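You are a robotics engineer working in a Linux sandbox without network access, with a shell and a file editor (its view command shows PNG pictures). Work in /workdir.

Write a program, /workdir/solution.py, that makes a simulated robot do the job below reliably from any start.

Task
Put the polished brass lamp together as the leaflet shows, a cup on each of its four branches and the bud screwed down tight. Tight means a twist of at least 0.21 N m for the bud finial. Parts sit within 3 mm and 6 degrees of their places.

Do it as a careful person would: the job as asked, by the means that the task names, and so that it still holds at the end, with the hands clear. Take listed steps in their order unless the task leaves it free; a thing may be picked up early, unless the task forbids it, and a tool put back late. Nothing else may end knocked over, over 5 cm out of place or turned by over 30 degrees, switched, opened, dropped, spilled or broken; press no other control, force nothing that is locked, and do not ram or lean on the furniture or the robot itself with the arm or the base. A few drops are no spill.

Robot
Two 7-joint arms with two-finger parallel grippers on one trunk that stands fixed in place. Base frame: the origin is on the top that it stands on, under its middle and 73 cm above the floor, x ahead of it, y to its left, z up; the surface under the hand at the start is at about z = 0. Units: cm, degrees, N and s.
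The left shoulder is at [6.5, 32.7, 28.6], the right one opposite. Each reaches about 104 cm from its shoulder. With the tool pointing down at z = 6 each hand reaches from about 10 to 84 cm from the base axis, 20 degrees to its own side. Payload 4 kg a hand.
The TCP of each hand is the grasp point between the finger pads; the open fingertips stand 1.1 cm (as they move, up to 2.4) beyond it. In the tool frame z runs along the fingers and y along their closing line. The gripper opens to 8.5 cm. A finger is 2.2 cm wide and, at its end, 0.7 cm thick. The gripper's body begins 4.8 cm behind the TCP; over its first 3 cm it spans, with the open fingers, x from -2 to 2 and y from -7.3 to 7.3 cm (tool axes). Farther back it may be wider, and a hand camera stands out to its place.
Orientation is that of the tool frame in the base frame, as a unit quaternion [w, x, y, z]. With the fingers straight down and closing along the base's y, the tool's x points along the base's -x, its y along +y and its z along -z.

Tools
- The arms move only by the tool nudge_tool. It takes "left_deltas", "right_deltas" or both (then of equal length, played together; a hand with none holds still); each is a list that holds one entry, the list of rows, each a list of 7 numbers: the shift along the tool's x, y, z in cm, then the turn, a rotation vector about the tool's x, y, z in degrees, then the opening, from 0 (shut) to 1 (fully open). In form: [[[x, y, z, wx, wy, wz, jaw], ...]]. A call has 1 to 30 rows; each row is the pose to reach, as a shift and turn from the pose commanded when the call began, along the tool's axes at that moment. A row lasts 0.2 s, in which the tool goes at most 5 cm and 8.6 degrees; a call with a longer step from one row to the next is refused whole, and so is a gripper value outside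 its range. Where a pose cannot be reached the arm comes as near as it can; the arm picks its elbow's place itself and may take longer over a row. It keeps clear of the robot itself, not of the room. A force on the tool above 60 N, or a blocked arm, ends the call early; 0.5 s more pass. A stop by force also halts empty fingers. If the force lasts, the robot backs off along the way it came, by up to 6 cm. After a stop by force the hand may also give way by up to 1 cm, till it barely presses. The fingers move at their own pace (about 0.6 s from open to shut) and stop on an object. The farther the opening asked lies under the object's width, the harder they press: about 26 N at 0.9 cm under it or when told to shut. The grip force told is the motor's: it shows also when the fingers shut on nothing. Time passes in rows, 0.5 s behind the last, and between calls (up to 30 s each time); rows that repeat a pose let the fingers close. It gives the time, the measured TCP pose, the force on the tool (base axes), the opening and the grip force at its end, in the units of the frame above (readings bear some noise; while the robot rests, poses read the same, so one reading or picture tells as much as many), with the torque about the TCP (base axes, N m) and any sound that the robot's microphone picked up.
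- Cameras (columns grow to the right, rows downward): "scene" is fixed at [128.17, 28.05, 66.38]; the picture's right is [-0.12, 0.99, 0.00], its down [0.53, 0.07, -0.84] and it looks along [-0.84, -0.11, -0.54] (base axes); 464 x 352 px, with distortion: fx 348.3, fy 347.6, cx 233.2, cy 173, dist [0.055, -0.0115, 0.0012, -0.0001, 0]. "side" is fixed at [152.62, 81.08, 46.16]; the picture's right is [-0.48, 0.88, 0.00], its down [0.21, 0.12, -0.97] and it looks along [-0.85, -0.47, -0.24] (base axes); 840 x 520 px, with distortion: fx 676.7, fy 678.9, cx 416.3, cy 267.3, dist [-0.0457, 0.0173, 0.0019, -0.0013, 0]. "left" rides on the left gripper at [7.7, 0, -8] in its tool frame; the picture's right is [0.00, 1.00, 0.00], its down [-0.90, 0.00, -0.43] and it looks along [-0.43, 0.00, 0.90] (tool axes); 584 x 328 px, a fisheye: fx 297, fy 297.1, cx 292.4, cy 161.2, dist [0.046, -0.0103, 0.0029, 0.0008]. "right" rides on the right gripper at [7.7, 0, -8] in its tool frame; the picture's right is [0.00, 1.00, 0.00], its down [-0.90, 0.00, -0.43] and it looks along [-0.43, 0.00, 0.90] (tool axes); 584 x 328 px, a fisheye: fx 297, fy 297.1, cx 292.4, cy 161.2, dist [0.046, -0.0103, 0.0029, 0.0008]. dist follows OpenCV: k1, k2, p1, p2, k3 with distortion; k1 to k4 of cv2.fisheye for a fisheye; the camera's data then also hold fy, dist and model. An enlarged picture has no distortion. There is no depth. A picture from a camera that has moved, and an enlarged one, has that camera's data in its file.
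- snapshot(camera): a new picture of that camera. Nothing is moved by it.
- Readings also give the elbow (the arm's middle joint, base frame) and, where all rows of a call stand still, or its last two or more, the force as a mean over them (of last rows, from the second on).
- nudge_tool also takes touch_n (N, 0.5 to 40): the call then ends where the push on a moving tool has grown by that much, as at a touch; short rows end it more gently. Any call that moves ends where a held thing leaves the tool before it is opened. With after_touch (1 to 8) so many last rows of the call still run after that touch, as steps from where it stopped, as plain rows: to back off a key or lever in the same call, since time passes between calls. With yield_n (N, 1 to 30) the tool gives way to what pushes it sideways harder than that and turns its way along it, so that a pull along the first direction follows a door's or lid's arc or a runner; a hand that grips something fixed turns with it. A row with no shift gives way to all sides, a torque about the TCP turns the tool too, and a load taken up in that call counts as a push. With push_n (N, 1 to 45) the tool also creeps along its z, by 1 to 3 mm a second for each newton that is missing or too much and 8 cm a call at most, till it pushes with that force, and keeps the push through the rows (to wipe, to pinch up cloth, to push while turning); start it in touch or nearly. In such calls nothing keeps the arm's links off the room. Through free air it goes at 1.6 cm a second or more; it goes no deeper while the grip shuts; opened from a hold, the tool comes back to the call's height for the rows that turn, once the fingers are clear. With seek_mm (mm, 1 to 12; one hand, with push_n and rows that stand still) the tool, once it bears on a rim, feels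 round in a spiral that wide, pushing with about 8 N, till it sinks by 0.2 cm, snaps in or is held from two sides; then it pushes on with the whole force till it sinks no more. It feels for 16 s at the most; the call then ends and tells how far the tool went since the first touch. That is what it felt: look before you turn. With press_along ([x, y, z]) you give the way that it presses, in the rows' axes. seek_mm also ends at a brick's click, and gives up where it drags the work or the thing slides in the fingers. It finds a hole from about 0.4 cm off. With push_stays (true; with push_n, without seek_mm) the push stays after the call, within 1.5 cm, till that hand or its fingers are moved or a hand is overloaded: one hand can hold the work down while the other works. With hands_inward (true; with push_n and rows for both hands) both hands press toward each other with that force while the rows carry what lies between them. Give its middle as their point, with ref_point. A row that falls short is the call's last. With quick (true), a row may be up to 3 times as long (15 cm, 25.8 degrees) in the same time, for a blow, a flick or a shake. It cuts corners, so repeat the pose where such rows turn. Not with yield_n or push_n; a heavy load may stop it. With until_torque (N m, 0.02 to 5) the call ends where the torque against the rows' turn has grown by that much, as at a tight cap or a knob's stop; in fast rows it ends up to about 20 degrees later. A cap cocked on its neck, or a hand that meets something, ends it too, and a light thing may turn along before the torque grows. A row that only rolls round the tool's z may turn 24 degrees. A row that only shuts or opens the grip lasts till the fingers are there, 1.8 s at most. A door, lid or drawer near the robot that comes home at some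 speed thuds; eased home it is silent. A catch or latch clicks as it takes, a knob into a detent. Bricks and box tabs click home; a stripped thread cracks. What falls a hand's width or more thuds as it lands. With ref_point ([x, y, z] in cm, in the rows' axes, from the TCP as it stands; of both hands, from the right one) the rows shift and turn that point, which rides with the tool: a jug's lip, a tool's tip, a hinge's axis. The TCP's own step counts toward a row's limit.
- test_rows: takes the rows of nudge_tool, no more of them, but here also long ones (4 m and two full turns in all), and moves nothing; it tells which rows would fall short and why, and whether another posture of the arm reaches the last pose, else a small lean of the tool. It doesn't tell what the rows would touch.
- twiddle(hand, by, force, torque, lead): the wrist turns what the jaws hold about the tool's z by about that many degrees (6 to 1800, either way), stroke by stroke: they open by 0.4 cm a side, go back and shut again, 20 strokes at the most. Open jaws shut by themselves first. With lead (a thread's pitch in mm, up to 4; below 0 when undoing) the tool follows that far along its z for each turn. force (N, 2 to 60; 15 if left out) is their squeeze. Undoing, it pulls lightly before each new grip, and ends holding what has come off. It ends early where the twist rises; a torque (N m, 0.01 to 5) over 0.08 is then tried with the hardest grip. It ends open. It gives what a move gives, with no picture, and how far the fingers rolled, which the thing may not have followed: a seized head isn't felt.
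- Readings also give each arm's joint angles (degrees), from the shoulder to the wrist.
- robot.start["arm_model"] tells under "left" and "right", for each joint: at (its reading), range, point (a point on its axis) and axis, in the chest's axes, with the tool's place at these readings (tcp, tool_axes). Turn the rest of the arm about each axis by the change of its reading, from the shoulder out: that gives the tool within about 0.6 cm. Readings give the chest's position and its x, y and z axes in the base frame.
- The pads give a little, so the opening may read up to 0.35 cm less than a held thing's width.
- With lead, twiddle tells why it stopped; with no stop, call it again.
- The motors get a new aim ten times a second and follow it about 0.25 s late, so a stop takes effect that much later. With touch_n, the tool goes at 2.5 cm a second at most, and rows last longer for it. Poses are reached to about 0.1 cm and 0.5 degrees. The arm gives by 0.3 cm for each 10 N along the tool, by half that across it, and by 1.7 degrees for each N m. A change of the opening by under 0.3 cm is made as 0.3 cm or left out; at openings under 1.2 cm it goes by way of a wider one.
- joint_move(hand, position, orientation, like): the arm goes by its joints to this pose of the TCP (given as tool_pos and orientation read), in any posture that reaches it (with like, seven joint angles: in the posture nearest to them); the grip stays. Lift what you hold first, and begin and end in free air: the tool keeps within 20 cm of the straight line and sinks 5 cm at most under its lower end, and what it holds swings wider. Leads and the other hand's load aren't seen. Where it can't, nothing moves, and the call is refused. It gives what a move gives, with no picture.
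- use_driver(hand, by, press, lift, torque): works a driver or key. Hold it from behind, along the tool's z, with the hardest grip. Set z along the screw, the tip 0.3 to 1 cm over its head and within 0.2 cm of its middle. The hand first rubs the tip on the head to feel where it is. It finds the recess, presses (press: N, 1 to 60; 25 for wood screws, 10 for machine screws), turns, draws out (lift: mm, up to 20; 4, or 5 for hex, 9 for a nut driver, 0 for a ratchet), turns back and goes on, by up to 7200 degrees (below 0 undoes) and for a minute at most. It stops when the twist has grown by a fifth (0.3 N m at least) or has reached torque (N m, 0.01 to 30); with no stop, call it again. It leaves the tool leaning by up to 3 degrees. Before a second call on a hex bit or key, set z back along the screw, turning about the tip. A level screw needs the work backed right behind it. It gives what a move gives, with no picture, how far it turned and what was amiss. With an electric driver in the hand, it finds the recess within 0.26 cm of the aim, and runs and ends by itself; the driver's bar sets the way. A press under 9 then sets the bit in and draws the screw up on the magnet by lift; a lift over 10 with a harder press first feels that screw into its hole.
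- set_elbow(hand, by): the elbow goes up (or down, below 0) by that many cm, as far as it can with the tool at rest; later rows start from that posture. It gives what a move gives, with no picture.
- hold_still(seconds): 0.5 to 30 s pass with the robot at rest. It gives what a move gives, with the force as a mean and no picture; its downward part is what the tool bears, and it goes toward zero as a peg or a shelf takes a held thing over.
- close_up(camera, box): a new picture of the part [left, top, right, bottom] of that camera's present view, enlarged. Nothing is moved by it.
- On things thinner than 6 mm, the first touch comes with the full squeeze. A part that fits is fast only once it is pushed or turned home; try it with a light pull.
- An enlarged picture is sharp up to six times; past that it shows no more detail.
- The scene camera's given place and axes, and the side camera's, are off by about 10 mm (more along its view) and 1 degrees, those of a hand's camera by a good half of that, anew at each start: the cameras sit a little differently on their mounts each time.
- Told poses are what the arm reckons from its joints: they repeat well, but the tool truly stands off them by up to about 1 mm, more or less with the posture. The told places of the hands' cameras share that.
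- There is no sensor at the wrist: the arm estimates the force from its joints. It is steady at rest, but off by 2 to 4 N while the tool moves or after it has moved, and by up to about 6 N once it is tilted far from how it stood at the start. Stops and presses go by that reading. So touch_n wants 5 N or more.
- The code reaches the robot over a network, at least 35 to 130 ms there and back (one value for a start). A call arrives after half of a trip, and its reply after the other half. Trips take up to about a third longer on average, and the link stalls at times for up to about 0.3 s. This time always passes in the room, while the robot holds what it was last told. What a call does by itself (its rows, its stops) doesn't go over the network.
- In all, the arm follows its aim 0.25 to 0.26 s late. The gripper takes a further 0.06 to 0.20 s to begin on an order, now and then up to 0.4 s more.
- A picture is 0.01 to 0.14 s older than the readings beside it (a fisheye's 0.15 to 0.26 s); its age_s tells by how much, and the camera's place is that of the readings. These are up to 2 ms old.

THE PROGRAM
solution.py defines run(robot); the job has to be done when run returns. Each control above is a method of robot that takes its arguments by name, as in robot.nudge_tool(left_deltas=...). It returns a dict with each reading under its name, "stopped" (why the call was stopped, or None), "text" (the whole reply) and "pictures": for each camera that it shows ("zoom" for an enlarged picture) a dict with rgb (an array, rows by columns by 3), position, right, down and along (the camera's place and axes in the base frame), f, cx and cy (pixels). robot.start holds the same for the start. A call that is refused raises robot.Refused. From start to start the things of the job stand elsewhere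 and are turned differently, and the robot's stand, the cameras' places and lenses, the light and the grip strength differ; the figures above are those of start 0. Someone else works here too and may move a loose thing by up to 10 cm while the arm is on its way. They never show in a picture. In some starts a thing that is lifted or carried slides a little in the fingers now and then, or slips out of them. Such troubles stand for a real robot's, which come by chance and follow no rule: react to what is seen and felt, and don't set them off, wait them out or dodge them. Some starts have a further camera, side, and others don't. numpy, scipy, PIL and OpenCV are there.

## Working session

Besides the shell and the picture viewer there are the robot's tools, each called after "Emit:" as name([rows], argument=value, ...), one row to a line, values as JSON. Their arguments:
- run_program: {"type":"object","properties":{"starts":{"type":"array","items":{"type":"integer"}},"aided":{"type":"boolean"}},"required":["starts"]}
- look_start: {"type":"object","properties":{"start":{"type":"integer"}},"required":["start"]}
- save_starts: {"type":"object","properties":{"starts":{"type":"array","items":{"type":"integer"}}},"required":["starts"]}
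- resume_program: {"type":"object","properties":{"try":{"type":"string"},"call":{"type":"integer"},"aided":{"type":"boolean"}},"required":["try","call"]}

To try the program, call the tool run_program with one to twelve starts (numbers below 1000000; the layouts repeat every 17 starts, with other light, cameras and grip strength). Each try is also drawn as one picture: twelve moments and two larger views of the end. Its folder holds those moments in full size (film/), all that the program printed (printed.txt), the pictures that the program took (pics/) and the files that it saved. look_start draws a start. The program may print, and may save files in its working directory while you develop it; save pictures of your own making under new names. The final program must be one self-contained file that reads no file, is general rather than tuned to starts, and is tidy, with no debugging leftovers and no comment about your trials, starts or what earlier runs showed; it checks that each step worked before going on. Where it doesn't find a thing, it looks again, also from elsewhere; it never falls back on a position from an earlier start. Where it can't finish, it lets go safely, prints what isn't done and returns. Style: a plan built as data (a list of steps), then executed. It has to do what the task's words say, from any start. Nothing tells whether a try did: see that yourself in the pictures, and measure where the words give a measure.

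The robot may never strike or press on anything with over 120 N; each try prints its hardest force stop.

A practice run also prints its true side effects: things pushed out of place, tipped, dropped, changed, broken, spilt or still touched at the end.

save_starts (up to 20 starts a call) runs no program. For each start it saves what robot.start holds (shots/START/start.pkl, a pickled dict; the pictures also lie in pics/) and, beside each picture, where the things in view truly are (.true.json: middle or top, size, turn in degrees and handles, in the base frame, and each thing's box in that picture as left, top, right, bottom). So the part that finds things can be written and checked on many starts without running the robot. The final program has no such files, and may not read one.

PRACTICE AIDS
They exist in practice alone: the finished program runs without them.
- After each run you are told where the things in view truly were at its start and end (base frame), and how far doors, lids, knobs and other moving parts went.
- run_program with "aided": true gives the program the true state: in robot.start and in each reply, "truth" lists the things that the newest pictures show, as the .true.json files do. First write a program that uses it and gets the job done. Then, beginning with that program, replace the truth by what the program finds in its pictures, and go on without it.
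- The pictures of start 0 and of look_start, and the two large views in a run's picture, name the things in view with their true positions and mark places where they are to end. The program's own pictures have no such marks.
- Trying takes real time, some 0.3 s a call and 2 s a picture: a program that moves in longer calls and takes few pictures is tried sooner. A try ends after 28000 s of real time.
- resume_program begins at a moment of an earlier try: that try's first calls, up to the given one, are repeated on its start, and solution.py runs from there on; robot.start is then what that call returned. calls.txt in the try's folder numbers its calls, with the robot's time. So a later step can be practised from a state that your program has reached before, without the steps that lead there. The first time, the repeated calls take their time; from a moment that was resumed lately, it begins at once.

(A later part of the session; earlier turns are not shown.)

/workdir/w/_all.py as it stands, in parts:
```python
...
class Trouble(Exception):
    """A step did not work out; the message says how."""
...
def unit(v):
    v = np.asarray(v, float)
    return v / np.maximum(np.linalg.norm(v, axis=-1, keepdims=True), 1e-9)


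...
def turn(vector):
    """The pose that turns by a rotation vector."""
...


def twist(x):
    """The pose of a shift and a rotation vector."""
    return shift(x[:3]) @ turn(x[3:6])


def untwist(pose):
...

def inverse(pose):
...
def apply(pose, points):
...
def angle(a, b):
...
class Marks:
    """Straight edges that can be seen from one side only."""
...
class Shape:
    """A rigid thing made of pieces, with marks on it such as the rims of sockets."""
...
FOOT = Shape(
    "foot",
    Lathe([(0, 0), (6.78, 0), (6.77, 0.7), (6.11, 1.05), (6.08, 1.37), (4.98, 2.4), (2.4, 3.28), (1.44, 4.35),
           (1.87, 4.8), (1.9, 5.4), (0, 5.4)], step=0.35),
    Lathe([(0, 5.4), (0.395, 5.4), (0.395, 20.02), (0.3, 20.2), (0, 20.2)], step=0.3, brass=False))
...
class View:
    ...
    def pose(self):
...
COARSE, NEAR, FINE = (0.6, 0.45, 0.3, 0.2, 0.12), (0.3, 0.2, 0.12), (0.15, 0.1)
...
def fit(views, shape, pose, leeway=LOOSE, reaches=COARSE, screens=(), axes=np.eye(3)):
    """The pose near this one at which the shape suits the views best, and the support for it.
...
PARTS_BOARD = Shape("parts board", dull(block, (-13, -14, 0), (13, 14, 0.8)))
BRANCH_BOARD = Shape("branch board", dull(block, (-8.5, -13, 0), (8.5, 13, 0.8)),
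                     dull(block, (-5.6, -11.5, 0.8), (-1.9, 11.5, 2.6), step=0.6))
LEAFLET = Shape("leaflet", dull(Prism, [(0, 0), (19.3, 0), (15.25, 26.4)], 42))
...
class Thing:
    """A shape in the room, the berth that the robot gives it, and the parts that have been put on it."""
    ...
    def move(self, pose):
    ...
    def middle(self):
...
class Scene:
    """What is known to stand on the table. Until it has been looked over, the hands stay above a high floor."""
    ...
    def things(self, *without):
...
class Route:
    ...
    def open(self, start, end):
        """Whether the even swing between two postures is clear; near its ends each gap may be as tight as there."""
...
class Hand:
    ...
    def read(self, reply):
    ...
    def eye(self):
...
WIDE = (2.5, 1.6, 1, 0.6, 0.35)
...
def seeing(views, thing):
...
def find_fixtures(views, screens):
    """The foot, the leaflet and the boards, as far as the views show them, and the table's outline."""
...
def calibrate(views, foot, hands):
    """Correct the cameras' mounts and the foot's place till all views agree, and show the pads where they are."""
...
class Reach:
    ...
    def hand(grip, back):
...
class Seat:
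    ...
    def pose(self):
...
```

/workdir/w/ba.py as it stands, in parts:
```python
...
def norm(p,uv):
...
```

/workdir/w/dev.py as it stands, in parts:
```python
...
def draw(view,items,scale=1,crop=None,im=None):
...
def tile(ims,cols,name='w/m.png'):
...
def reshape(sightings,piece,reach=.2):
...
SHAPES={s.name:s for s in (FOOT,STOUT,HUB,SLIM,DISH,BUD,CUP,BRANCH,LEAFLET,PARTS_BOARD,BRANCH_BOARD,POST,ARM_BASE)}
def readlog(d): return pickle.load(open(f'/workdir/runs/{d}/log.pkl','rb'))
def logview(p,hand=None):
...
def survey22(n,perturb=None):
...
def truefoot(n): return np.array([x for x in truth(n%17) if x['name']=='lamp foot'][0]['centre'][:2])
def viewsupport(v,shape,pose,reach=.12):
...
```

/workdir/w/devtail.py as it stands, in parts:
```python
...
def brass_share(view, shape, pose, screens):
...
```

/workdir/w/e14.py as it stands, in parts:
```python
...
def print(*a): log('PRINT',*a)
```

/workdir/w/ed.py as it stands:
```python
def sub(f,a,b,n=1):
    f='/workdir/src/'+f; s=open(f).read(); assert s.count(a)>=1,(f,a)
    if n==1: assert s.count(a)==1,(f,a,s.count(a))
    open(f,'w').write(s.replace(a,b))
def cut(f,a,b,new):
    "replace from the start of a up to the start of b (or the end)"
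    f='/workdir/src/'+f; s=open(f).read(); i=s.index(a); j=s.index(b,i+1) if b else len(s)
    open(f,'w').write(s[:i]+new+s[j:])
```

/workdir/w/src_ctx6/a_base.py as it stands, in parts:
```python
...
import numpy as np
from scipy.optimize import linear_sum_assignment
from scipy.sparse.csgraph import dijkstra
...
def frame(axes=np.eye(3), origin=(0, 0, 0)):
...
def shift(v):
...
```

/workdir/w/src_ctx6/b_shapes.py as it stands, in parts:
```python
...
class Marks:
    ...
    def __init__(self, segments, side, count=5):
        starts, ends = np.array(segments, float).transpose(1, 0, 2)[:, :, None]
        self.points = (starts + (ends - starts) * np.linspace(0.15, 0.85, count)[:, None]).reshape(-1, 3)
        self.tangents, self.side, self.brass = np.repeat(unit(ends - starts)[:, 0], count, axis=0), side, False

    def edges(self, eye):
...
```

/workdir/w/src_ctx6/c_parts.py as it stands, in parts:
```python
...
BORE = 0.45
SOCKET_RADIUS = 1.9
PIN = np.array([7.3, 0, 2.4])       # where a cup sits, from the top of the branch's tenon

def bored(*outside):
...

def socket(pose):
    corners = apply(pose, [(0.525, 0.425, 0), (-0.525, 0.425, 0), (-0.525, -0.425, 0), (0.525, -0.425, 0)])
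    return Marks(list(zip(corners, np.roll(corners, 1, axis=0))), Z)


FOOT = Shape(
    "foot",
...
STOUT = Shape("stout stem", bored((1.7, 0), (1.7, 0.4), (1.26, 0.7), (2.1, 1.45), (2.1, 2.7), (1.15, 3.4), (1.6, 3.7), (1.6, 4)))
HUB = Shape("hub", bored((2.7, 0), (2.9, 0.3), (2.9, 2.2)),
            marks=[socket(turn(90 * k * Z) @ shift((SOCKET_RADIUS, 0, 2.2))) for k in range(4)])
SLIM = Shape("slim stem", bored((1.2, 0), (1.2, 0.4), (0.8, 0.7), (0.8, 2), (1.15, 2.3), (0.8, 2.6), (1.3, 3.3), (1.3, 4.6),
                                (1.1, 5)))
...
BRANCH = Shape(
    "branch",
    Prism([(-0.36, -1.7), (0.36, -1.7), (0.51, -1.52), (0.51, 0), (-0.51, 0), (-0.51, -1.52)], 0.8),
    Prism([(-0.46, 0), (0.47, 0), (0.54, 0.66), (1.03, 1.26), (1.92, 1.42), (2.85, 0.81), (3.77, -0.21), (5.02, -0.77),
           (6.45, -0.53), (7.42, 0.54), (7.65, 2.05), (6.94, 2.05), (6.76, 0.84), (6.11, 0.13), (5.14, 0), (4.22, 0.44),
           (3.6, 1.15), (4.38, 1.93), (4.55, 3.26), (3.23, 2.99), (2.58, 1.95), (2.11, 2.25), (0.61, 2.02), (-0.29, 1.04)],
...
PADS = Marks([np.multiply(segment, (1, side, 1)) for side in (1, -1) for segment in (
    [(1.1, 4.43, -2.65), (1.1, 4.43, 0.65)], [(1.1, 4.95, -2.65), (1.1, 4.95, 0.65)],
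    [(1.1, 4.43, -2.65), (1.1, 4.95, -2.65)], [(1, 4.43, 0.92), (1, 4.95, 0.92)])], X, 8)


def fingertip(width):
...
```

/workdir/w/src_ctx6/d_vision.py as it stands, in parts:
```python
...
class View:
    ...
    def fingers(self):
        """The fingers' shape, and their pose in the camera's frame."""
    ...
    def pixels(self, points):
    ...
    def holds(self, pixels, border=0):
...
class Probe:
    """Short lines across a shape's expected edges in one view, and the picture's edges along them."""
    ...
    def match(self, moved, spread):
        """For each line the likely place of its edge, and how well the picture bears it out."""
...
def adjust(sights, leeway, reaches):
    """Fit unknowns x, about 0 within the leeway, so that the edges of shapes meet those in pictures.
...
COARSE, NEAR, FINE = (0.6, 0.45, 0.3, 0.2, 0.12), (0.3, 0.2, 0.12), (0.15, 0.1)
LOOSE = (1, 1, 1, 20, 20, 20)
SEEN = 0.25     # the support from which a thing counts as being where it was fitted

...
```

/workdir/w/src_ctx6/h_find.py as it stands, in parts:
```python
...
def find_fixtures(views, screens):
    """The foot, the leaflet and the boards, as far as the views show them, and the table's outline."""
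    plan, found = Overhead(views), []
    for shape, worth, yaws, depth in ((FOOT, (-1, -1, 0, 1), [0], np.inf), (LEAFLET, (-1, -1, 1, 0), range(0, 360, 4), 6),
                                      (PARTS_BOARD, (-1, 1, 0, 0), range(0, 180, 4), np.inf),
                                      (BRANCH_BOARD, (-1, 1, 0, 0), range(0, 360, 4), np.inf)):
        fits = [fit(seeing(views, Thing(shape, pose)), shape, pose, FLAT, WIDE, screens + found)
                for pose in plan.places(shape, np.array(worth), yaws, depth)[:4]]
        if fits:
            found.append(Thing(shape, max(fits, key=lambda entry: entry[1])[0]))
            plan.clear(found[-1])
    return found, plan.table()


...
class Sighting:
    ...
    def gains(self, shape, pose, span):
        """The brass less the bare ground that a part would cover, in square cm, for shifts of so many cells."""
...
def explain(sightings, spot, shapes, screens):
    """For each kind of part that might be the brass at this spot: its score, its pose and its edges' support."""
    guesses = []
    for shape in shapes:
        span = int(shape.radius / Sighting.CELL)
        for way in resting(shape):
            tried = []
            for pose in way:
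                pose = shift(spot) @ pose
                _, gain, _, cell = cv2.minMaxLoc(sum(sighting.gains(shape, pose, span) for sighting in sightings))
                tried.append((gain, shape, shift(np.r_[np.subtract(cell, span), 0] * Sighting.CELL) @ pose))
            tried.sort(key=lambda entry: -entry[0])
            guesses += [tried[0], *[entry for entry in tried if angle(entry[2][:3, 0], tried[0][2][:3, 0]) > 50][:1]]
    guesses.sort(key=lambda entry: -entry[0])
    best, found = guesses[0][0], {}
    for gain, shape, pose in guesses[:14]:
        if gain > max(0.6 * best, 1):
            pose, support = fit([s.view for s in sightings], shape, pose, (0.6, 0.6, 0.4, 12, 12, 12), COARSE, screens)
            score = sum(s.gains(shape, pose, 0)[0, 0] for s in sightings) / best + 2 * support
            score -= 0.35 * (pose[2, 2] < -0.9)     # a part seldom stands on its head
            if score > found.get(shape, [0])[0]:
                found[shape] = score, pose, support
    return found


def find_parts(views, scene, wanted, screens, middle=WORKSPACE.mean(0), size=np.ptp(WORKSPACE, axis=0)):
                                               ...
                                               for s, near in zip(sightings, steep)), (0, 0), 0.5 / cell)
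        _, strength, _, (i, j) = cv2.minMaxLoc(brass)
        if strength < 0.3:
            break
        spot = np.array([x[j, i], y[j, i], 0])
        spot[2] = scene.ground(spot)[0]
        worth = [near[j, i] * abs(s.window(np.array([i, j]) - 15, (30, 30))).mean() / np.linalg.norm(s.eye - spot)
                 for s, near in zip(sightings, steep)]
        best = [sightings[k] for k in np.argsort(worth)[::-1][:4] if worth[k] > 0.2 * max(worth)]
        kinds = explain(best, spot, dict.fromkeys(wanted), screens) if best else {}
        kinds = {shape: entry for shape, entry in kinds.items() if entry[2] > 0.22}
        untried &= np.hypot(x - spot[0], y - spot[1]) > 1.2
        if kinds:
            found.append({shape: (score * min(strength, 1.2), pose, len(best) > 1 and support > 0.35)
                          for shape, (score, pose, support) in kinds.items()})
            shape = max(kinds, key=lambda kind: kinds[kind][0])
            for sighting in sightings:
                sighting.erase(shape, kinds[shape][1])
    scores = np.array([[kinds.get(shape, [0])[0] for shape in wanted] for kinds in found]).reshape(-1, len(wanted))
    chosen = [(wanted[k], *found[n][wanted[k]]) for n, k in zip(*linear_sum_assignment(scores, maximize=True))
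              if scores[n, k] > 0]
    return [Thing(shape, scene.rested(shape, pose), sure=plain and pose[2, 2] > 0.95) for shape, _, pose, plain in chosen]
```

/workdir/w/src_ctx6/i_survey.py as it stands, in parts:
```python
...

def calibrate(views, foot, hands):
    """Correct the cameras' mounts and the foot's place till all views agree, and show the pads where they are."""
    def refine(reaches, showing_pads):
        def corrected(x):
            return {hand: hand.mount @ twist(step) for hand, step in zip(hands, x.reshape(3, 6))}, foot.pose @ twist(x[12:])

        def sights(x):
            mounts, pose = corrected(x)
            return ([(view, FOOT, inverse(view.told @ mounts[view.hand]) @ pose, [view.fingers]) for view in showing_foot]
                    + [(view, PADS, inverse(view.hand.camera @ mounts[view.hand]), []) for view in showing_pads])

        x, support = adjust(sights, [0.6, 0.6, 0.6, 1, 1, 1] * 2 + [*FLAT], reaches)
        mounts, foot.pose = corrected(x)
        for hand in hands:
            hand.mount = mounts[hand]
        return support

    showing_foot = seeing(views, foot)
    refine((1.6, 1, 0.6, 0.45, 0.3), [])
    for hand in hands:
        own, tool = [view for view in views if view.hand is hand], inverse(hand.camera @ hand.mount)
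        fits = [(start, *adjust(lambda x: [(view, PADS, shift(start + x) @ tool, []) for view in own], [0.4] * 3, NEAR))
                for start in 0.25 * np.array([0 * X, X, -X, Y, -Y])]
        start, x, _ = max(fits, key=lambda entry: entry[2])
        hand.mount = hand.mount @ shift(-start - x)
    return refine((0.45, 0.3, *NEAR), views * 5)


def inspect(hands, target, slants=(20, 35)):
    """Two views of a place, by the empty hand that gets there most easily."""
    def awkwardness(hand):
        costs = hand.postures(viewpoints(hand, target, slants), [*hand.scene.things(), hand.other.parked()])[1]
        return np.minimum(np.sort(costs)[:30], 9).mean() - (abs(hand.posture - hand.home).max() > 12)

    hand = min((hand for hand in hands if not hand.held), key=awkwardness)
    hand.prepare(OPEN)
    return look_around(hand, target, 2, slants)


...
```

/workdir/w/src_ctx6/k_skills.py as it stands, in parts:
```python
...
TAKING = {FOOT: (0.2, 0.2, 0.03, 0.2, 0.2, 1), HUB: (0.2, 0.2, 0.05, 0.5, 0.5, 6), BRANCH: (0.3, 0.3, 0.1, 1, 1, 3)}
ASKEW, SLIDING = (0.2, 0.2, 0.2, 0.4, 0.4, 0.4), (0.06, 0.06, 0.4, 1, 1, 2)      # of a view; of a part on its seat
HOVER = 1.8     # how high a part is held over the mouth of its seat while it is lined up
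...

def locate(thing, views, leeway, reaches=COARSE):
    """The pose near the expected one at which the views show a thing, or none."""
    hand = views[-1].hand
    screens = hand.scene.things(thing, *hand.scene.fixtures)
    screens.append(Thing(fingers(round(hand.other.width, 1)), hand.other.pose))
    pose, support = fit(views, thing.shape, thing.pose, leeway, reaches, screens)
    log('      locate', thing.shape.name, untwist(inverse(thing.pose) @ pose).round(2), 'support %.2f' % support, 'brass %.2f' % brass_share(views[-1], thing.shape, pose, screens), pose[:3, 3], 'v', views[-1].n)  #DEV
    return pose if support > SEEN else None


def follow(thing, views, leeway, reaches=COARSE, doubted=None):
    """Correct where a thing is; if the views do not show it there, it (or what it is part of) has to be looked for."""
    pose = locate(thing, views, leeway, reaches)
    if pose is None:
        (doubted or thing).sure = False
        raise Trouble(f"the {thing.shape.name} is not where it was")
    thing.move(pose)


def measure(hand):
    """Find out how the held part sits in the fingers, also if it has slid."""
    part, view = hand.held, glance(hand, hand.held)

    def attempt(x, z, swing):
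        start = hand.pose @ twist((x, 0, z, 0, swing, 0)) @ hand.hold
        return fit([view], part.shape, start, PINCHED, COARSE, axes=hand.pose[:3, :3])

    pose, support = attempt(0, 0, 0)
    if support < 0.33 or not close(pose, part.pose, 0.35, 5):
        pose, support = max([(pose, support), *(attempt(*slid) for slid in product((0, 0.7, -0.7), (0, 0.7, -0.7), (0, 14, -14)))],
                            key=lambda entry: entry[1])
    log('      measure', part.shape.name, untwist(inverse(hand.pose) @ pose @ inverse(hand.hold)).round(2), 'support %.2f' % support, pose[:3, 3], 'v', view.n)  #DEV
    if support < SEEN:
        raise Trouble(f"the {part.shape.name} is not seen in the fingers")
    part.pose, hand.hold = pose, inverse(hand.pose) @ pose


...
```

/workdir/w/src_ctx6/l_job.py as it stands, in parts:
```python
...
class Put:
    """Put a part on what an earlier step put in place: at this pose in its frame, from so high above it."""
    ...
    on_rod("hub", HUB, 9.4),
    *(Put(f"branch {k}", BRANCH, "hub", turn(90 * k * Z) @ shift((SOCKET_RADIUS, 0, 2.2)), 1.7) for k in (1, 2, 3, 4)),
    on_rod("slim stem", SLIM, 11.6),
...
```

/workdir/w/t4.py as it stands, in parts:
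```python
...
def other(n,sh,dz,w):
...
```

```bash
cd /workdir && cat > w/t45.py <<'EOF'
exec(open('/workdir/w/dev.py').read())
np.set_printoptions(precision=2); np.seterr(all='ignore')
C=pickle.load(open('w/cal22.pkl','rb')); rng=np.random.default_rng(int(sys.argv[1])); bad=tot=0; T=0
for n in (8,12,15,16,17,18,19,21,22,26,27):
    V,H=survey22(n); told=[v.told for v in V]; cam=[h.camera for h in H]
    for trial in range(int(sys.argv[2])):
        M=[twist(rng.normal(0,[.55,.55,.9,.45,.45,.45])) for h in H]
        for h,c,m,m2 in zip(H,cam,C[n][0],M): h.camera=c@m@inverse(m2); h.mount=np.eye(4); h.d=m@inverse(m2)
        for v,t in zip(V,told): v.told=t@v.hand.d
        F,_=find_fixtures(V[:6],Scene().stand); f0=F[0].pose[:2,3]-truefoot(n); t=time.time(); s=calibrate(V,F[0],H); T+=time.time()-t
        e=np.array([untwist(inverse(m)@h.mount) for h,m in zip(H,M)]); tot+=1
        if abs(e[:,:3]).max()>.2 or abs(e[:,3:]).max()>.4 or len(F)<4:
            bad+=1; print(n,len(F),f0,F[0].pose[:2,3]-truefoot(n),np.round(s,2),abs(e[:,:3]).max(1),abs(e[:,3:]).max(1),np.nan_to_num(100*np.array([viewsupport(v,FOOT,F[0].pose) for v in V]),nan=-1).round().astype(int).tolist(),flush=True)
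print(bad,tot,T/tot)
EOF
export OMP_NUM_THREADS=1; python w/t45.py 1 5 > w/o1.txt 2>&1 & python w/t45.py 2 5 > w/o2.txt 2>&1; wait; cat w/o1.txt w/o2.txt | cut -c1-170
```

```text
15 4 [-1.59  1.92] [ 0.06 -0.04] 0.43 [0.36 0.  ] [0.57 0.03] [19, 40, 24, -1, 53, 51, 44, 46, 53, 57, 31, 33, 33, 37]
17 4 [0.35 0.57] [-0.09 -0.05] 0.44 [0.49 0.01] [0.25 0.05] [34, 47, 25, 50, 51, 49, 51, 47, 53, 51, 22, 14, 38, 40]
17 4 [-0.26 -0.63] [-0.09 -0.05] 0.44 [0.49 0.01] [0.25 0.05] [34, 47, 25, 50, 51, 49, 51, 47, 53, 51, 22, 14, 38, 40]
3 55 1.3204579830169678
17 4 [ 0.31 -0.13] [-0.09 -0.04] 0.44 [0.49 0.01] [0.25 0.05] [34, 46, 25, 50, 50, 49, 51, 47, 52, 51, 22, 14, 38, 40]
17 4 [-1.13 -0.98] [-0.09 -0.05] 0.44 [0.49 0.01] [0.25 0.05] [34, 47, 26, 50, 51, 49, 51, 47, 53, 51, 23, 13, 39, 40]
2 55 1.3265978162938898
```

```bash
cd /workdir && ls runs/023_start8 runs/022_start8; ls runs/023_start8/pics | wc -l; ls runs/023_start8/pics | head -8; ls runs/022_start8/pics | wc -l; cat > w/t46.py <<'EOF'
exec(open('/workdir/w/dev.py').read())
C=pickle.load(open('w/cal22.pkl','rb')); n=17; V,H=survey22(n)
for h,m in zip(H,C[n][0]): h.mount=m
tile([draw(V[k],[(FOOT,C[n][1])],400,12) for k in (9,10,11,12,13,1)],3)
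EOF
OMP_NUM_THREADS=1 python w/t46.py
```

```text
runs/022_start8:
calls.txt
film
film.png
log.pkl
pics
printed.txt
solution.py
trace.txt

runs/023_start8:
calls.txt
film
film.png
printed.txt
solution.py
0
72ls: cannot access 'runs/023_start8/pics': No such file or directory
ls: cannot access 'runs/023_start8/pics': No such file or directory
```

View /workdir/w/m.png

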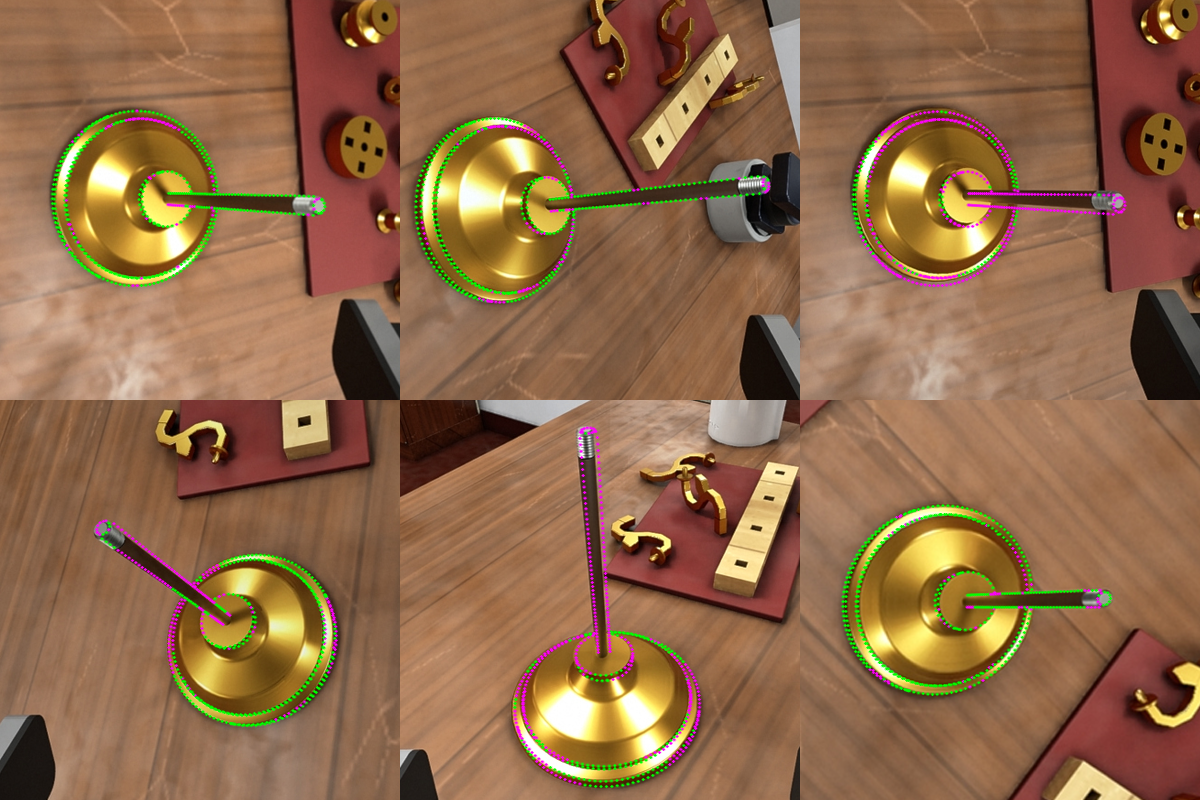

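```bash
cd /workdir && cat > w/t47.py <<'EOF'
exec(open('/workdir/w/dev.py').read())
from scipy.optimize import least_squares
np.set_printoptions(precision=2); np.seterr(all='ignore')
C=pickle.load(open('w/cal22.pkl','rb'))
AX=np.array([1*Z,19*Z])
for n in map(int,sys.argv[1:]):
    V,H=survey22(n); F,_=find_fixtures(V[:6],Scene().stand); foot=F[0]; obs=[]; t=time.time()
    for v in seeing(V,foot):
        pose,s=fit([v],FOOT,foot.pose,(1.5,1.5,1.5,2,2,.1),WIDE+NEAR)
        obs.append((v,apply(inverse(v.pose)@pose,AX),s))
    def res(x):
        m=dict(zip(H,(twist(x[:6]),twist(x[6:12]))))
        return np.array([(apply(inverse(v.told@m[v.hand]),AX+[*x[12:14],0])-p) for v,p,s in obs])
    r=least_squares(lambda x:np.r_[(res(x)/[.08,.08,.3]).ravel(),x[:12]/([.6,.6,.9,.6,.6,.6]*2)],np.r_[np.zeros(12),foot.pose[:2,3]],loss='cauchy',f_scale=2)
    print(n,r.x,[untwist(m) for m in C[n][0]],truefoot(n),time.time()-t)
    for (v,p,s),e in zip(obs,res(r.x)): print('  ',v.hand.side[0],'%.2f'%s,e.ravel(),v.p['q'].round().astype(int))
EOF
OMP_NUM_THREADS=1 python w/t47.py 17 27
```

```text
17 [ 0.5  -0.27  0.25  0.11 -0.1   0.82  0.08 -0.62 -0.32  0.53  0.19  0.11 32.3  10.32] [array([ 0.39, -0.29,  0.18,  0.07,  0.11,  0.73]), array([ 0.2 , -0.61, -0.32,  0.56,  0.06,  0.1 ])] [32.4 10.4] 0.7474098205566406
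   l 0.48 [-0.01 -0.16 -0.32 -0.06 -0.14 -0.32] [ 11  -5   0  95   9  59 -12]
   l 0.57 [-0.1   0.01 -0.19 -0.11  0.04 -0.18] [  5 -26   0 101   1  88  -4]
   l 0.61 [ 0.06 -0.08  0.06  0.04 -0.09  0.05] [ 43  -5  -2  80  -5 110 -46]
   r 0.55 [ 0.01  0.05  0.09 -0.   -0.03  0.1 ] [ 10  -5  -1  95   9  60 -13]
   r 0.50 [-0.07 -0.03  0.08  0.02 -0.    0.08] [  5 -26   0 101   2  88  -4]
   r 0.50 [ 0.01  0.   -0.04  0.04  0.01 -0.04] [ 43  -5  -2  80  -5 110 -46]
   r 0.58 [ 0.05 -0.03  0.05  0.11  0.01 -0.01] [ 15  44  -3  82 -47  81  65]
   r 0.51 [-0.04 -0.   -0.1  -0.06 -0.05 -0.1 ] [ 27  12  -3 115 -45  53 151]
   r 0.56 [ 0.01  0.03 -0.02 -0.02  0.08 -0.08] [  3  49  -2  99 -57  85 151]
   r 0.52 [-0.01 -0.01 -0.01 -0.03 -0.03 -0.02] [ 38   3  -3 127 -49  34 130]
   l 0.59 [-0.08  0.12  0.13 -0.03 -0.02  0.19] [ -6  42  -1  87 -35  92  81]
   l 0.57 [-0.01  0.29 -0.07 -0.07  0.14 -0.09] [ 68  34   1  79  14  99 157]
   l 0.57 [ 0.17  0.04  0.1   0.08 -0.08  0.17] [-56  25 -50 119 -26  66 152]
   l 0.60 [ 0.24  0.1   0.15  0.14 -0.    0.26] [-55  49 -29 114 -32  73 150]
27 [  0.01   0.36   0.14  -0.43  -0.35   0.56  -0.01   0.04  -1.78   0.     0.08  -0.19  32.02 -17.69] [array([-0.06,  0.46,  0.06, -0.21, -0.13,  0.55]), array([ 0.02,  0.04, -1.81, -0.03,  0.03, -0.16])] [ 32.1 -17.6] 0.6489105224609375
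   l 0.56 [-0.05  0.01 -0.11 -0.01  0.06 -0.08] [ 44  -5  -1  80  -5 110 -46]
   r 0.55 [-0.02 -0.   -0.    0.01 -0.    0.  ] [  5  -5  -6  94   8  60 -12]
   r 0.56 [ 0.03 -0.   -0.04  0.04 -0.01 -0.04] [  5 -26   0 100   2  89  -4]
   r 0.56 [-0.02 -0.08  0.17  0.   -0.11  0.15] [ 44  -5  -1  79  -5 110 -46]
   r 0.57 [-0.08  0.   -0.01 -0.05 -0.03  0.01] [ 62  28   1  89  24  89 -94]
   r 0.60 [-0.05  0.08 -0.1  -0.07  0.04 -0.12] [ -31   32    1  106  -28   88 -139]
   r 0.60 [ 0.08  0.03 -0.07  0.06  0.05 -0.05] [-14  45   0  80 -30  99  84]
   r 0.57 [ 0.04  0.03 -0.    0.03 -0.02  0.01] [ 65  49  -3  70  18 110 134]
   l 0.52 [ 0.01 -0.03  0.02  0.01 -0.04  0.02] [ 34  43  -2  64 -35  80  59]
   l 0.56 [ 0.11 -0.01 -0.04  0.06 -0.02 -0.02] [ 35  19  -4 106 -44  50 142]
   l 0.58 [-0.09  0.18  0.09 -0.06  0.14  0.12] [ 22  22   0 127 -88  46  76]
   l 0.54 [ 0.02 -0.06  0.01  0.01 -0.07  0.01] [ 39  58   0  32 -33 104  64]
```

```bash
cd /workdir && cat > w/p1.py <<'EOF'
exec(open('/workdir/w/ed.py').read())
sub('a_base.py','from scipy.optimize import linear_sum_assignment','from scipy.optimize import least_squares, linear_sum_assignment')
cut('i_survey.py','def calibrate(','def inspect(',
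'''def sight_pads(hand, views):
    """Where the middles of the open fingers' pads are in the camera's frame."""
    own, tool = [view for view in views if view.hand is hand], inverse(hand.camera @ hand.mount)

    def attempt(start):
        x, support = adjust(lambda x: [(view, PADS, tool @ twist(x + start), []) for view in own], ASKEW, NEAR + FINE)
        return support, tool @ twist(x + start)

    starts = [np.r_[0.25 * way, 0, 0, 0] for way in (0 * Y, Y, -Y, Z, -Z)]
    return apply(max(map(attempt, starts), key=lambda entry: entry[0])[1], PAD_MIDDLES)


def calibrate(views, foot, hands):
    """Correct the cameras' mounts and the foot's place so that they suit the views. Tells whether all views agree."""
    axis, showing = np.array([Z, 19 * Z]), [view for view in views if view.holds(view.pixels(foot.pose[:3, 3]))]
    fits = [(view, *fit([view], FOOT, foot.pose, (1.5, 1.5, 1.5, 2, 2, 0.1), WIDE + NEAR)) for view in showing]
    seen = [(view, apply(inverse(view.pose) @ pose, axis)) for view, pose, support in fits if support > 0.33]

    def misfits(x, pads):
        """The misfits of the foot's axis in each view, of the pads and of the mounts, in units of their leeway."""
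        mounts = dict(zip(hands, (twist(x[:6]), twist(x[6:12]))))
        return np.concatenate([
            *((apply(inverse(view.told @ mounts[view.hand]), axis + x[12:] @ (X, Y)) - points) / (0.1, 0.1, 0.3)
              for view, points in seen),
            *((apply(inverse(hand.camera @ mounts[hand]), PAD_MIDDLES) - points) / (0.02, 0.02, 0.05)
              for hand, points in zip(hands, pads)),
            x[:12].reshape(4, 3) / (0.6, 0.6, 0.9)])

    def solve(x, pads):
        x = least_squares(lambda x: misfits(x, pads).ravel(), x, loss="soft_l1", f_scale=2).x
        hands[0].mount, hands[1].mount, foot.pose = twist(x[:6]), twist(x[6:12]), shift(x[12:] @ (X, Y))
        return x

    x = solve(np.r_[np.zeros(12), foot.pose[:2, 3]], [])
    x = solve(x, [sight_pads(hand, views) for hand in hands])
    agreeing = np.sum(abs(misfits(x, [])[:2 * len(seen)]).reshape(-1, 6).max(1) < 5)
    log('      calibrated', agreeing, len(seen), len(showing), x.round(2))  #DEV
    return agreeing >= max(len(showing) - 1, 8)


''')
sub('c_parts.py','''(1, 4.95, 0.92)])], X, 8)
''','''(1, 4.95, 0.92)])], X, 8)
PAD_MIDDLES = np.array([(1.1, 4.7, -1), (1.1, -4.7, -1)])
''')
sub('d_vision.py','''LOOSE = (1, 1, 1, 20, 20, 20)
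''','''LOOSE, ASKEW = (1, 1, 1, 20, 20, 20), (0.2, 0.2, 0.2, 0.4, 0.4, 0.4)     # the leeway of a part; of a view
''')
sub('k_skills.py','''ASKEW, SLIDING = (0.2, 0.2, 0.2, 0.4, 0.4, 0.4), (0.06, 0.06, 0.4, 1, 1, 2)      # of a view; of a part on its seat''','''SLIDING = (0.06, 0.06, 0.4, 1, 1, 2)      # of a part on its seat''')
EOF
python w/p1.py; cat >> w/dev.py <<'EOF'
QUIET=[0]
def log(*a): QUIET[0] or print(*a)
EOF
cp w/cal22.pkl w/cal22_old.pkl; cat > w/t44.py <<'EOF'
exec(open('/workdir/w/dev.py').read())
np.set_printoptions(precision=2); np.seterr(all='ignore')
C={}; O=pickle.load(open('w/cal22_old.pkl','rb'))
def log(*a): print(*a[1:4],end=' ')
for n in (8,12,15,16,17,18,19,21,22,24,26,27):
    V,H=survey22(n); sc=Scene(); F,_=find_fixtures(V[:6],sc.stand); t1=time.time(); s=calibrate(V,F[0],H); t2=time.time()
    C[n]=[h.mount for h in H],F[0].pose
    d=[untwist(h.camera@o@inverse(h.camera@h.mount)) for h,o in zip(H,O[n][0])]
    print(n,s,F[0].pose[:2,3]-truefoot(n),*d,[round(np.mean([Probe(v,PADS,inverse(h.camera@h.mount),.12).match(np.zeros(64),.024)[1].mean() for v in V[:6] if v.hand is h]),2).item() for h in H],'%.0f'%(t2-t1))
pickle.dump(C,open('w/cal22.pkl','wb'))
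EOF
OMP_NUM_THREADS=1 python w/t44.py 2>&1 | tail -14
```

```text
12 12 12 8 True [0.01 0.01] [0.   0.   0.   0.04 0.06 0.06] [ 0.    0.   -0.01 -0.04  0.03  0.  ] [0.62, 0.57] 1
12 12 12 12 True [-0.03  0.01] [ 0.   -0.01 -0.   -0.2  -0.03 -0.19] [-0.01 -0.    0.02  0.09 -0.09  0.09] [0.56, 0.56] 1
12 12 12 15 True [ 0.06 -0.02] [-0.    0.    0.01 -0.05  0.01 -0.01] [ 0.    0.01 -0.   -0.02  0.04 -0.01] [0.59, 0.61] 1
12 12 12 16 True [ 0.07 -0.13] [-0.    0.01  0.   -0.02  0.03  0.04] [ 0.    0.01 -0.   -0.04  0.01  0.05] [0.62, 0.58] 1
14 14 14 17 True [-0.09 -0.08] [ 0.   -0.01 -0.01 -0.03  0.   -0.07] [ 0.    0.01 -0.01 -0.02  0.02 -0.02] [0.58, 0.58] 1
13 13 14 18 True [ 0.12 -0.05] [ 0.01 -0.01  0.   -0.05  0.1   0.1 ] [ 0.01 -0.   -0.01 -0.01  0.01 -0.07] [0.55, 0.6] 1
12 12 12 19 True [0.   0.02] [ 0.    0.    0.   -0.08 -0.04  0.02] [ 0.01  0.02 -0.02  0.06  0.01  0.16] [0.57, 0.54] 1
13 13 13 21 True [0.05 0.06] [ 0.   -0.01 -0.    0.01 -0.01 -0.04] [ 0.01 -0.   -0.01 -0.    0.02 -0.01] [0.56, 0.62] 1
13 13 13 22 True [0.05 0.05] [-0.   -0.    0.   -0.06 -0.02 -0.07] [-0.01 -0.01  0.02  0.07 -0.02  0.04] [0.59, 0.58] 1
4 4 12 24 False [-0.08 -0.12] [-0.    0.   -0.    0.19 -0.16  0.13] [-0.35 -0.25  0.42  0.13  0.06  0.09] [0.62, 0.61] 1
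13 13 14 26 True [-0.   -0.07] [-0.    0.    0.    0.01 -0.02 -0.04] [ 0.01  0.01 -0.01  0.02  0.02 -0.06] [0.61, 0.56] 1
14 14 14 27 True [-0.07 -0.09] [ 0.01 -0.   -0.01 -0.17  0.07 -0.12] [ 0.    0.   -0.01  0.01 -0.06  0.04] [0.62, 0.62] 1
```

```bash
cd /workdir && cat > w/p1.py <<'EOF'
exec(open('/workdir/w/ed.py').read())
sub('i_survey.py','''    return agreeing >= max(len(showing) - 1, 8)''','''    foot.sure = bool(seen) and seen[-1][0] is views[-1]
    return agreeing >= max(len(showing) - 2, 8)''')
sub('i_survey.py','Tells whether all views agree."""','Tells whether the views agree."""')
EOF
python w/p1.py; sed -i 's/^C=pickle/QUIET[0]=1; C=pickle/; s/or len(F)<4:/or len(F)<4 or not s:/' w/t45.py; export OMP_NUM_THREADS=1; python w/t45.py 1 7 > w/o1.txt 2>&1 & python w/t45.py 2 7 > w/o2.txt 2>&1; wait; cat w/o1.txt w/o2.txt | cut -c1-170
```

```text
Traceback (most recent call last):
numpy._core._exceptions._UFuncOutputCastingError: Cannot cast ufunc 'multiply' output from dtype('float64') to dtype('bool') with casting rule 'same_kind'

During handling of the above exception, another exception occurred:

Traceback (most recent call last):
  File "/workdir/w/t45.py", line 13, in <module>
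    bad+=1; print(n,len(F),f0,F[0].pose[:2,3]-truefoot(n),np.round(s,2),abs(e[:,:3]).max(1),abs(e[:,3:]).max(1),np.nan_to_num(100*np.array([viewsupport(v,FOOT,F[0].pose) 
                                                          ~~~~~~~~^^^^^
numpy._core._exceptions._UFuncOutputCastingError: Cannot cast ufunc 'multiply' output from dtype('float64') to dtype('bool') with casting rule 'same_kind'
0 77 0.9273057169728465
```

```bash
cd /workdir && sed -i 's/np.round(s,2)/s/; s/QUIET\[0\]=1; //' w/t45.py; export OMP_NUM_THREADS=1; python w/t45.py 1 7 > w/o1.txt 2>&1 & python w/t45.py 3 7 > w/o2.txt 2>&1; wait; for f in w/o1.txt w/o2.txt; do grep -B1 -v calibrated $f | cut -c1-170; done
```

```text
      calibrated 7 7 13 [ 0.84 -0.83 -2.22  0.31  1.1  -0.47 -0.68  0.3  -0.74 -0.4  -0.24  0.21 34.32  9.77]
12 4 [-1.67  2.43] [ 0.02 -0.03] False [0.   0.02] [0.04 0.17] [54, 50, 30, 23, 26, 19, 50, 41, 35, 47, 34, 20, 31, 51]
--
      calibrated 9 9 12 [-0.4  -0.75 -1.52 -0.2  -0.25 -0.23 -1.96 -1.12 -0.47 -0.02 -0.18 -0.29 20.94 -5.61]
22 4 [-1.16 -2.19] [ 0.04 -0.01] False [0.01 0.02] [0.05 0.15] [-1, 46, 44, 47, 44, 50, 19, 23, 22, 29, 51, 46, 50, 57]
--
      calibrated 12 12 13 [ -0.18  -0.66  -0.13   0.34  -0.62   0.01  -0.76   0.65   0.12  -0.2    0.45  -0.58  32.03 -17.69]
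2 77 0.9830595363270153
      calibrated 14 14 14 [ -0.6    0.12   0.83  -0.31   0.24   0.95   0.5    0.02  -0.47   0.27  -0.65  -1.34  32.03 -17.69]
0 77 0.9928062488506366
```

```bash
cd /workdir && cat > w/p1.py <<'EOF'
exec(open('/workdir/w/ed.py').read())
cut('c_parts.py','def socket(pose):','FOOT = Shape(','')
sub('c_parts.py','''HUB = Shape("hub", bored((2.7, 0), (2.9, 0.3), (2.9, 2.2)),
            marks=[socket(turn(90 * k * Z) @ shift((SOCKET_RADIUS, 0, 2.2))) for k in range(4)])
''','''SOCKETS = [turn(90 * k * Z) @ shift((1.9, 0, 2.2)) for k in range(4)]
MOUTH = np.array([(0.525, 0.425, 0), (-0.525, 0.425, 0), (-0.525, -0.425, 0), (0.525, -0.425, 0)])
MOUTHS = Marks([apply(socket, MOUTH[[k - 1, k]]) for socket, k in product(SOCKETS, range(4))], Z)
HUB = Shape("hub", bored((2.7, 0), (2.9, 0.3), (2.9, 2.2)), marks=[MOUTHS])
''')
sub('c_parts.py','SOCKET_RADIUS = 1.9\n','')
sub('l_job.py','''*(Put(f"branch {k}", BRANCH, "hub", turn(90 * k * Z) @ shift((SOCKET_RADIUS, 0, 2.2)), 1.7) for k in (1, 2, 3, 4)),''','''*(Put(f"branch {k}", BRANCH, "hub", socket, 1.7) for k, socket in enumerate(SOCKETS, 1)),''')
EOF
python w/p1.py; cat > w/t48.py <<'EOF'
exec(open('/workdir/w/dev.py').read())
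import re
np.set_printoptions(precision=2)
for r in sys.argv[1:]:
    L=readlog(r); ns=sorted({int(l.split()[-1]) for l in open(f'runs/{r}/trace.txt') if re.match(r'      (locate|measure) hub',l)})[:14]
    for n in ns:
        p=L[n]; v=logview(p); th=[Thing(SHAPES[k],P) for k,P in p['things']]; hub=[t for t in th if t.shape is HUB][0]
        sc=[t for t in th if t is not hub and t.shape not in(PARTS_BOARD,BRANCH_BOARD,LEAFLET)]
        pose,s=fit([v],HUB,hub.pose,(.4,.4,.2,2,2,1),COARSE,sc); back=inverse(v.pose); hide=[v.fingers,*((t.shape,back@t.pose) for t in sc)]
        res=[]
        for st in range(-45,45,9):
            x,su=adjust(lambda x:[(v,MOUTHS,back@pose@twist((*x[:2],0,0,0,st+x[2])),hide)],(.05,.05,4),NEAR); res.append((su,st+x[2]))
        b=max(res); o=max([e for e in res if 12<(e[1]-b[1])%90<78] or [(0,0)])
        print(r[4:],n,p['tag'],'slant %.0f'%angle(v.pose[:3,3]-pose[:3,3],Z),'s %.2f best %.2f at %.0f other %.2f here %.2f'%(s,*b,o[0],res[5][0]))
EOF
OMP_NUM_THREADS=1 python w/t48.py 018_start3 018_start5 018_start0
```

```text
start3 33 hub slant 15 s 0.49 best 0.69 at -25 other 0.14 here 0.04
start3 34 hub slant 9 s 0.53 best 0.69 at -22 other 0.11 here 0.08
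start3 35 hub slant 2 s 0.50 best 0.66 at -21 other 0.11 here 0.07
start3 36 hub slant 2 s 0.48 best 0.67 at -21 other 0.08 here 0.07
start3 38 hub slant 2 s 0.47 best 0.67 at -21 other 0.10 here 0.07
start3 41 hub slant 50 s 0.33 best 0.63 at -21 other 0.09 here 0.05
start3 42 hub slant 34 s 0.40 best 0.56 at -22 other 0.12 here 0.07
start3 43 hub slant 34 s 0.46 best 0.57 at -22 other 0.09 here 0.07
start3 53 branch 1 slant 51 s 0.41 best 0.57 at -23 other 0.09 here 0.06
start3 55 branch 1 slant 51 s 0.42 best 0.65 at -22 other 0.10 here 0.05
start3 57 branch 1 slant 63 s 0.31 best 0.61 at -22 other 0.12 here 0.08
start3 59 branch 1 slant 62 s 0.44 best 0.57 at -24 other 0.09 here 0.09
start3 61 branch 1 slant 62 s 0.45 best 0.65 at -23 other 0.06 here 0.05
start3 63 branch 1 slant 64 s 0.31 best 0.62 at -24 other 0.15 here 0.08
start5 33 hub slant 15 s 0.43 best 0.64 at -26 other 0.07 here 0.05
start5 34 hub slant 7 s 0.50 best 0.61 at -22 other 0.09 here 0.05
start5 35 hub slant 2 s 0.47 best 0.56 at -23 other 0.10 here 0.05
start5 36 hub slant 2 s 0.47 best 0.64 at -23 other 0.11 here 0.07
start5 38 hub slant 2 s 0.48 best 0.64 at -22 other 0.10 here 0.06
start5 41 hub slant 50 s 0.34 best 0.63 at -23 other 0.11 here 0.05
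start5 42 hub slant 34 s 0.33 best 0.64 at -22 other 0.10 here 0.09
start5 43 hub slant 34 s 0.42 best 0.66 at -23 other 0.11 here 0.06
start5 48 branch 1 slant 62 s 0.39 best 0.43 at -21 other 0.08 here 0.08
start5 50 branch 1 slant 61 s 0.41 best 0.56 at -23 other 0.08 here 0.04
start5 52 branch 1 slant 64 s 0.35 best 0.58 at -23 other 0.09 here 0.06
start5 54 branch 1 slant 62 s 0.42 best 0.44 at -22 other 0.11 here 0.11
start5 56 branch 1 slant 62 s 0.44 best 0.52 at -20 other 0.08 here 0.08
start5 58 branch 1 slant 39 s 0.49 best 0.54 at -21 other 0.06 here 0.06
start0 55 hub slant 15 s 0.74 best 0.64 at -0 other 0.07 here 0.64
start0 56 hub slant 9 s 0.74 best 0.61 at -0 other 0.07 here 0.61
start0 57 hub slant 1 s 0.72 best 0.60 at -0 other 0.08 here 0.60
start0 58 hub slant 1 s 0.70 best 0.61 at -0 other 0.08 here 0.61
start0 60 hub slant 1 s 0.68 best 0.59 at -0 other 0.09 here 0.59
start0 63 hub slant 50 s 0.50 best 0.58 at -0 other 0.07 here 0.58
start0 64 hub slant 34 s 0.51 best 0.50 at -0 other 0.10 here 0.50
start0 65 hub slant 34 s 0.61 best 0.42 at -0 other 0.09 here 0.42
start0 70 branch 1 slant 63 s 0.52 best 0.45 at 0 other 0.09 here 0.45
start0 72 branch 1 slant 63 s 0.63 best 0.52 at 0 other 0.05 here 0.52
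start0 74 branch 1 slant 38 s 0.69 best 0.53 at -0 other 0.05 here 0.53
start0 75 branch 1 slant 38 s 0.61 best 0.42 at -0 other 0.07 here 0.42
start0 76 branch 1 slant 38 s 0.60 best 0.39 at -0 other 0.05 here 0.39
start0 83 branch 2 slant 62 s 0.53 best 0.38 at 0 other 0.08 here 0.38
```

```bash
cd /workdir && cat > w/p1.py <<'EOF'
exec(open('/workdir/w/ed.py').read())
sub('b_shapes.py','''        self.tangents, self.side, self.brass = np.repeat(unit(ends - starts)[:, 0], count, axis=0), side, False
''','''        self.tangents, self.middle = np.repeat(unit(ends - starts)[:, 0], count, axis=0), self.points.mean(0)
        self.side, self.brass = side, False
''')
s=open('/workdir/src/d_vision.py').read().rstrip('\n')
open('/workdir/src/d_vision.py','w').write(s+'''


def best(fits):
    """Of pairs of a pose and its support, the one that is borne out best."""
    return max(fits, key=lambda entry: entry[1])


def by_sockets(views, pose, screens):
    """The hub's pose turned so that its sockets meet those that the views show."""
    turned, support = best(fit(views, MOUTHS, pose @ turn(yaw * Z), (0.05, 0.05, 0.05, 0.1, 0.1, 4), NEAR, screens,
                               pose[:3, :3]) for yaw in range(-45, 45, 9))
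    return turned if support > SEEN else pose


''')
sub('h_find.py','found.append(Thing(shape, max(fits, key=lambda entry: entry[1])[0]))','found.append(Thing(shape, best(fits)[0]))')
sub('h_find.py','''    best, found = guesses[0][0], {}
    for gain, shape, pose in guesses[:14]:
        if gain > max(0.6 * best, 1):
            pose, support = fit([s.view for s in sightings], shape, pose, (0.6, 0.6, 0.4, 12, 12, 12), COARSE, screens)
            score = sum(s.gains(shape, pose, 0)[0, 0] for s in sightings) / best + 2 * support
''','''    most, views, found = guesses[0][0], [s.view for s in sightings], {}
    for gain, shape, pose in guesses[:14]:
        if gain > max(0.6 * most, 1):
            pose, support = fit(views, shape, pose, (0.6, 0.6, 0.4, 12, 12, 12), COARSE, screens)
            pose = by_sockets(views, pose, screens) if shape is HUB else pose
            score = sum(s.gains(shape, pose, 0)[0, 0] for s in sightings) / most + 2 * support
''')
sub('h_find.py','''        best = [sightings[k] for k in np.argsort(worth)[::-1][:4] if worth[k] > 0.2 * max(worth)]
        kinds = explain(best, spot, dict.fromkeys(wanted), screens) if best else {}''','''        clearest = [sightings[k] for k in np.argsort(worth)[::-1][:4] if worth[k] > 0.2 * max(worth)]
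        kinds = explain(clearest, spot, dict.fromkeys(wanted), screens) if clearest else {}''')
sub('h_find.py','len(best) > 1','len(clearest) > 1')
sub('i_survey.py','''        return support, tool @ twist(x + start)

    starts = [np.r_[0.25 * way, 0, 0, 0] for way in (0 * Y, Y, -Y, Z, -Z)]
    return apply(max(map(attempt, starts), key=lambda entry: entry[0])[1], PAD_MIDDLES)''','''        return tool @ twist(x + start), support

    return apply(best(attempt(np.r_[0.25 * way, 0, 0, 0]) for way in (0 * Y, Y, -Y, Z, -Z))[0], PAD_MIDDLES)''')
cut('k_skills.py','def locate(','def measure(','''def locate(thing, views, leeway, reaches=COARSE):
    """The pose near the expected one at which the views show a thing, or none."""
    hand = views[-1].hand
    screens = hand.scene.things(thing, *hand.scene.fixtures)
    screens.append(Thing(fingers(round(hand.other.width, 1)), hand.other.pose))
    pose, support = fit(views, thing.shape, thing.pose, leeway, reaches, screens)
    if thing.shape is HUB and not thing.riders and leeway is not ASKEW:
        pose = by_sockets(views, pose, screens)
    log('      locate', thing.shape.name, untwist(inverse(thing.pose) @ pose).round(2), 'support %.2f' % support, 'brass %.2f' % brass_share(views[-1], thing.shape, pose, screens), pose[:3, 3], 'v', views[-1].n)  #DEV
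    return pose if support > SEEN else None


def follow(thing, views, leeway, reaches=COARSE, doubted=None):
    """Correct where a thing is; if the views do not show it there, it (or what it is part of) has to be looked for."""
    pose = locate(thing, views, leeway, reaches)
    if pose is None:
        (doubted or thing).sure = False
        raise Trouble(f"the {thing.shape.name} is not where it was")
    thing.move(pose)


''')
sub('k_skills.py','''        pose, support = max([(pose, support), *(attempt(*slid) for slid in product((0, 0.7, -0.7), (0, 0.7, -0.7), (0, 14, -14)))],
                            key=lambda entry: entry[1])''','''        pose, support = best(attempt(*slid) for slid in product((0, 0.7, -0.7), (0, 0.7, -0.7), (0, 14, -14)))''')
EOF
python w/p1.py; cat > w/t49.py <<'EOF'
exec(open('/workdir/w/dev.py').read())
import re
np.set_printoptions(precision=2)
for r in sys.argv[1:]:
    L=readlog(r); ns=sorted({int(l.split()[-1]) for l in open(f'runs/{r}/trace.txt') if re.match(r'      crown',l)})[:4]
    for n in ns:
        V=[logview(L[k]) for k in (n-1,n)]; th=[Thing(SHAPES[k],P) for k,P in L[n]['things']]; foot=[t for t in th if t.shape is FOOT][0]
        lamp=[t for t in th if np.linalg.norm((t.middle-foot.middle)[:2])<12 and t.middle[2]>6]; hub=[t for t in lamp if t.shape is HUB][0]; br=[t for t in lamp if t.shape is BRANCH]
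        out=[]
        for a in (0,10,25,45):
            e=[]
            for b in br:
                T=hub.pose@turn(a*Z)@inverse(hub.pose); sc=[Thing(t.shape,T@t.pose) for t in lamp if t is not b]
                e.append(fit(V,BRANCH,T@b.pose,(.3,.3,.1,1,1,3),COARSE,sc)[1])
            out.append(np.array(e))
        print(r,n,[round(angle(v.pose[:3,3]-hub.middle,Z)) for v in V],*out)
EOF
OMP_NUM_THREADS=1 python w/t49.py 018_start0 018_start11
```

```text
018_start0 157 [32, 32] [0.4  0.41 0.48 0.42] [0.09 0.12 0.17 0.32] [0.04 0.05 0.02 0.04] [0.02 0.04 0.02 0.03]
018_start0 165 [19, 33] [0.36 0.37 0.47 0.36] [0.07 0.05 0.11 0.06] [0.03 0.01 0.02 0.03] [0.02 0.01 0.03 0.03]
018_start0 173 [19, 33] [0.38 0.35 0.44 0.36] [0.07 0.05 0.13 0.05] [0.03 0.01 0.03 0.03] [0.02 0.01 0.04 0.03]
018_start11 176 [32, 46] [0.43 0.39 0.43 0.4 ] [0.12 0.09 0.42 0.06] [0.02 0.01 0.05 0.03] [0.03 0.02 0.04 0.02]
```

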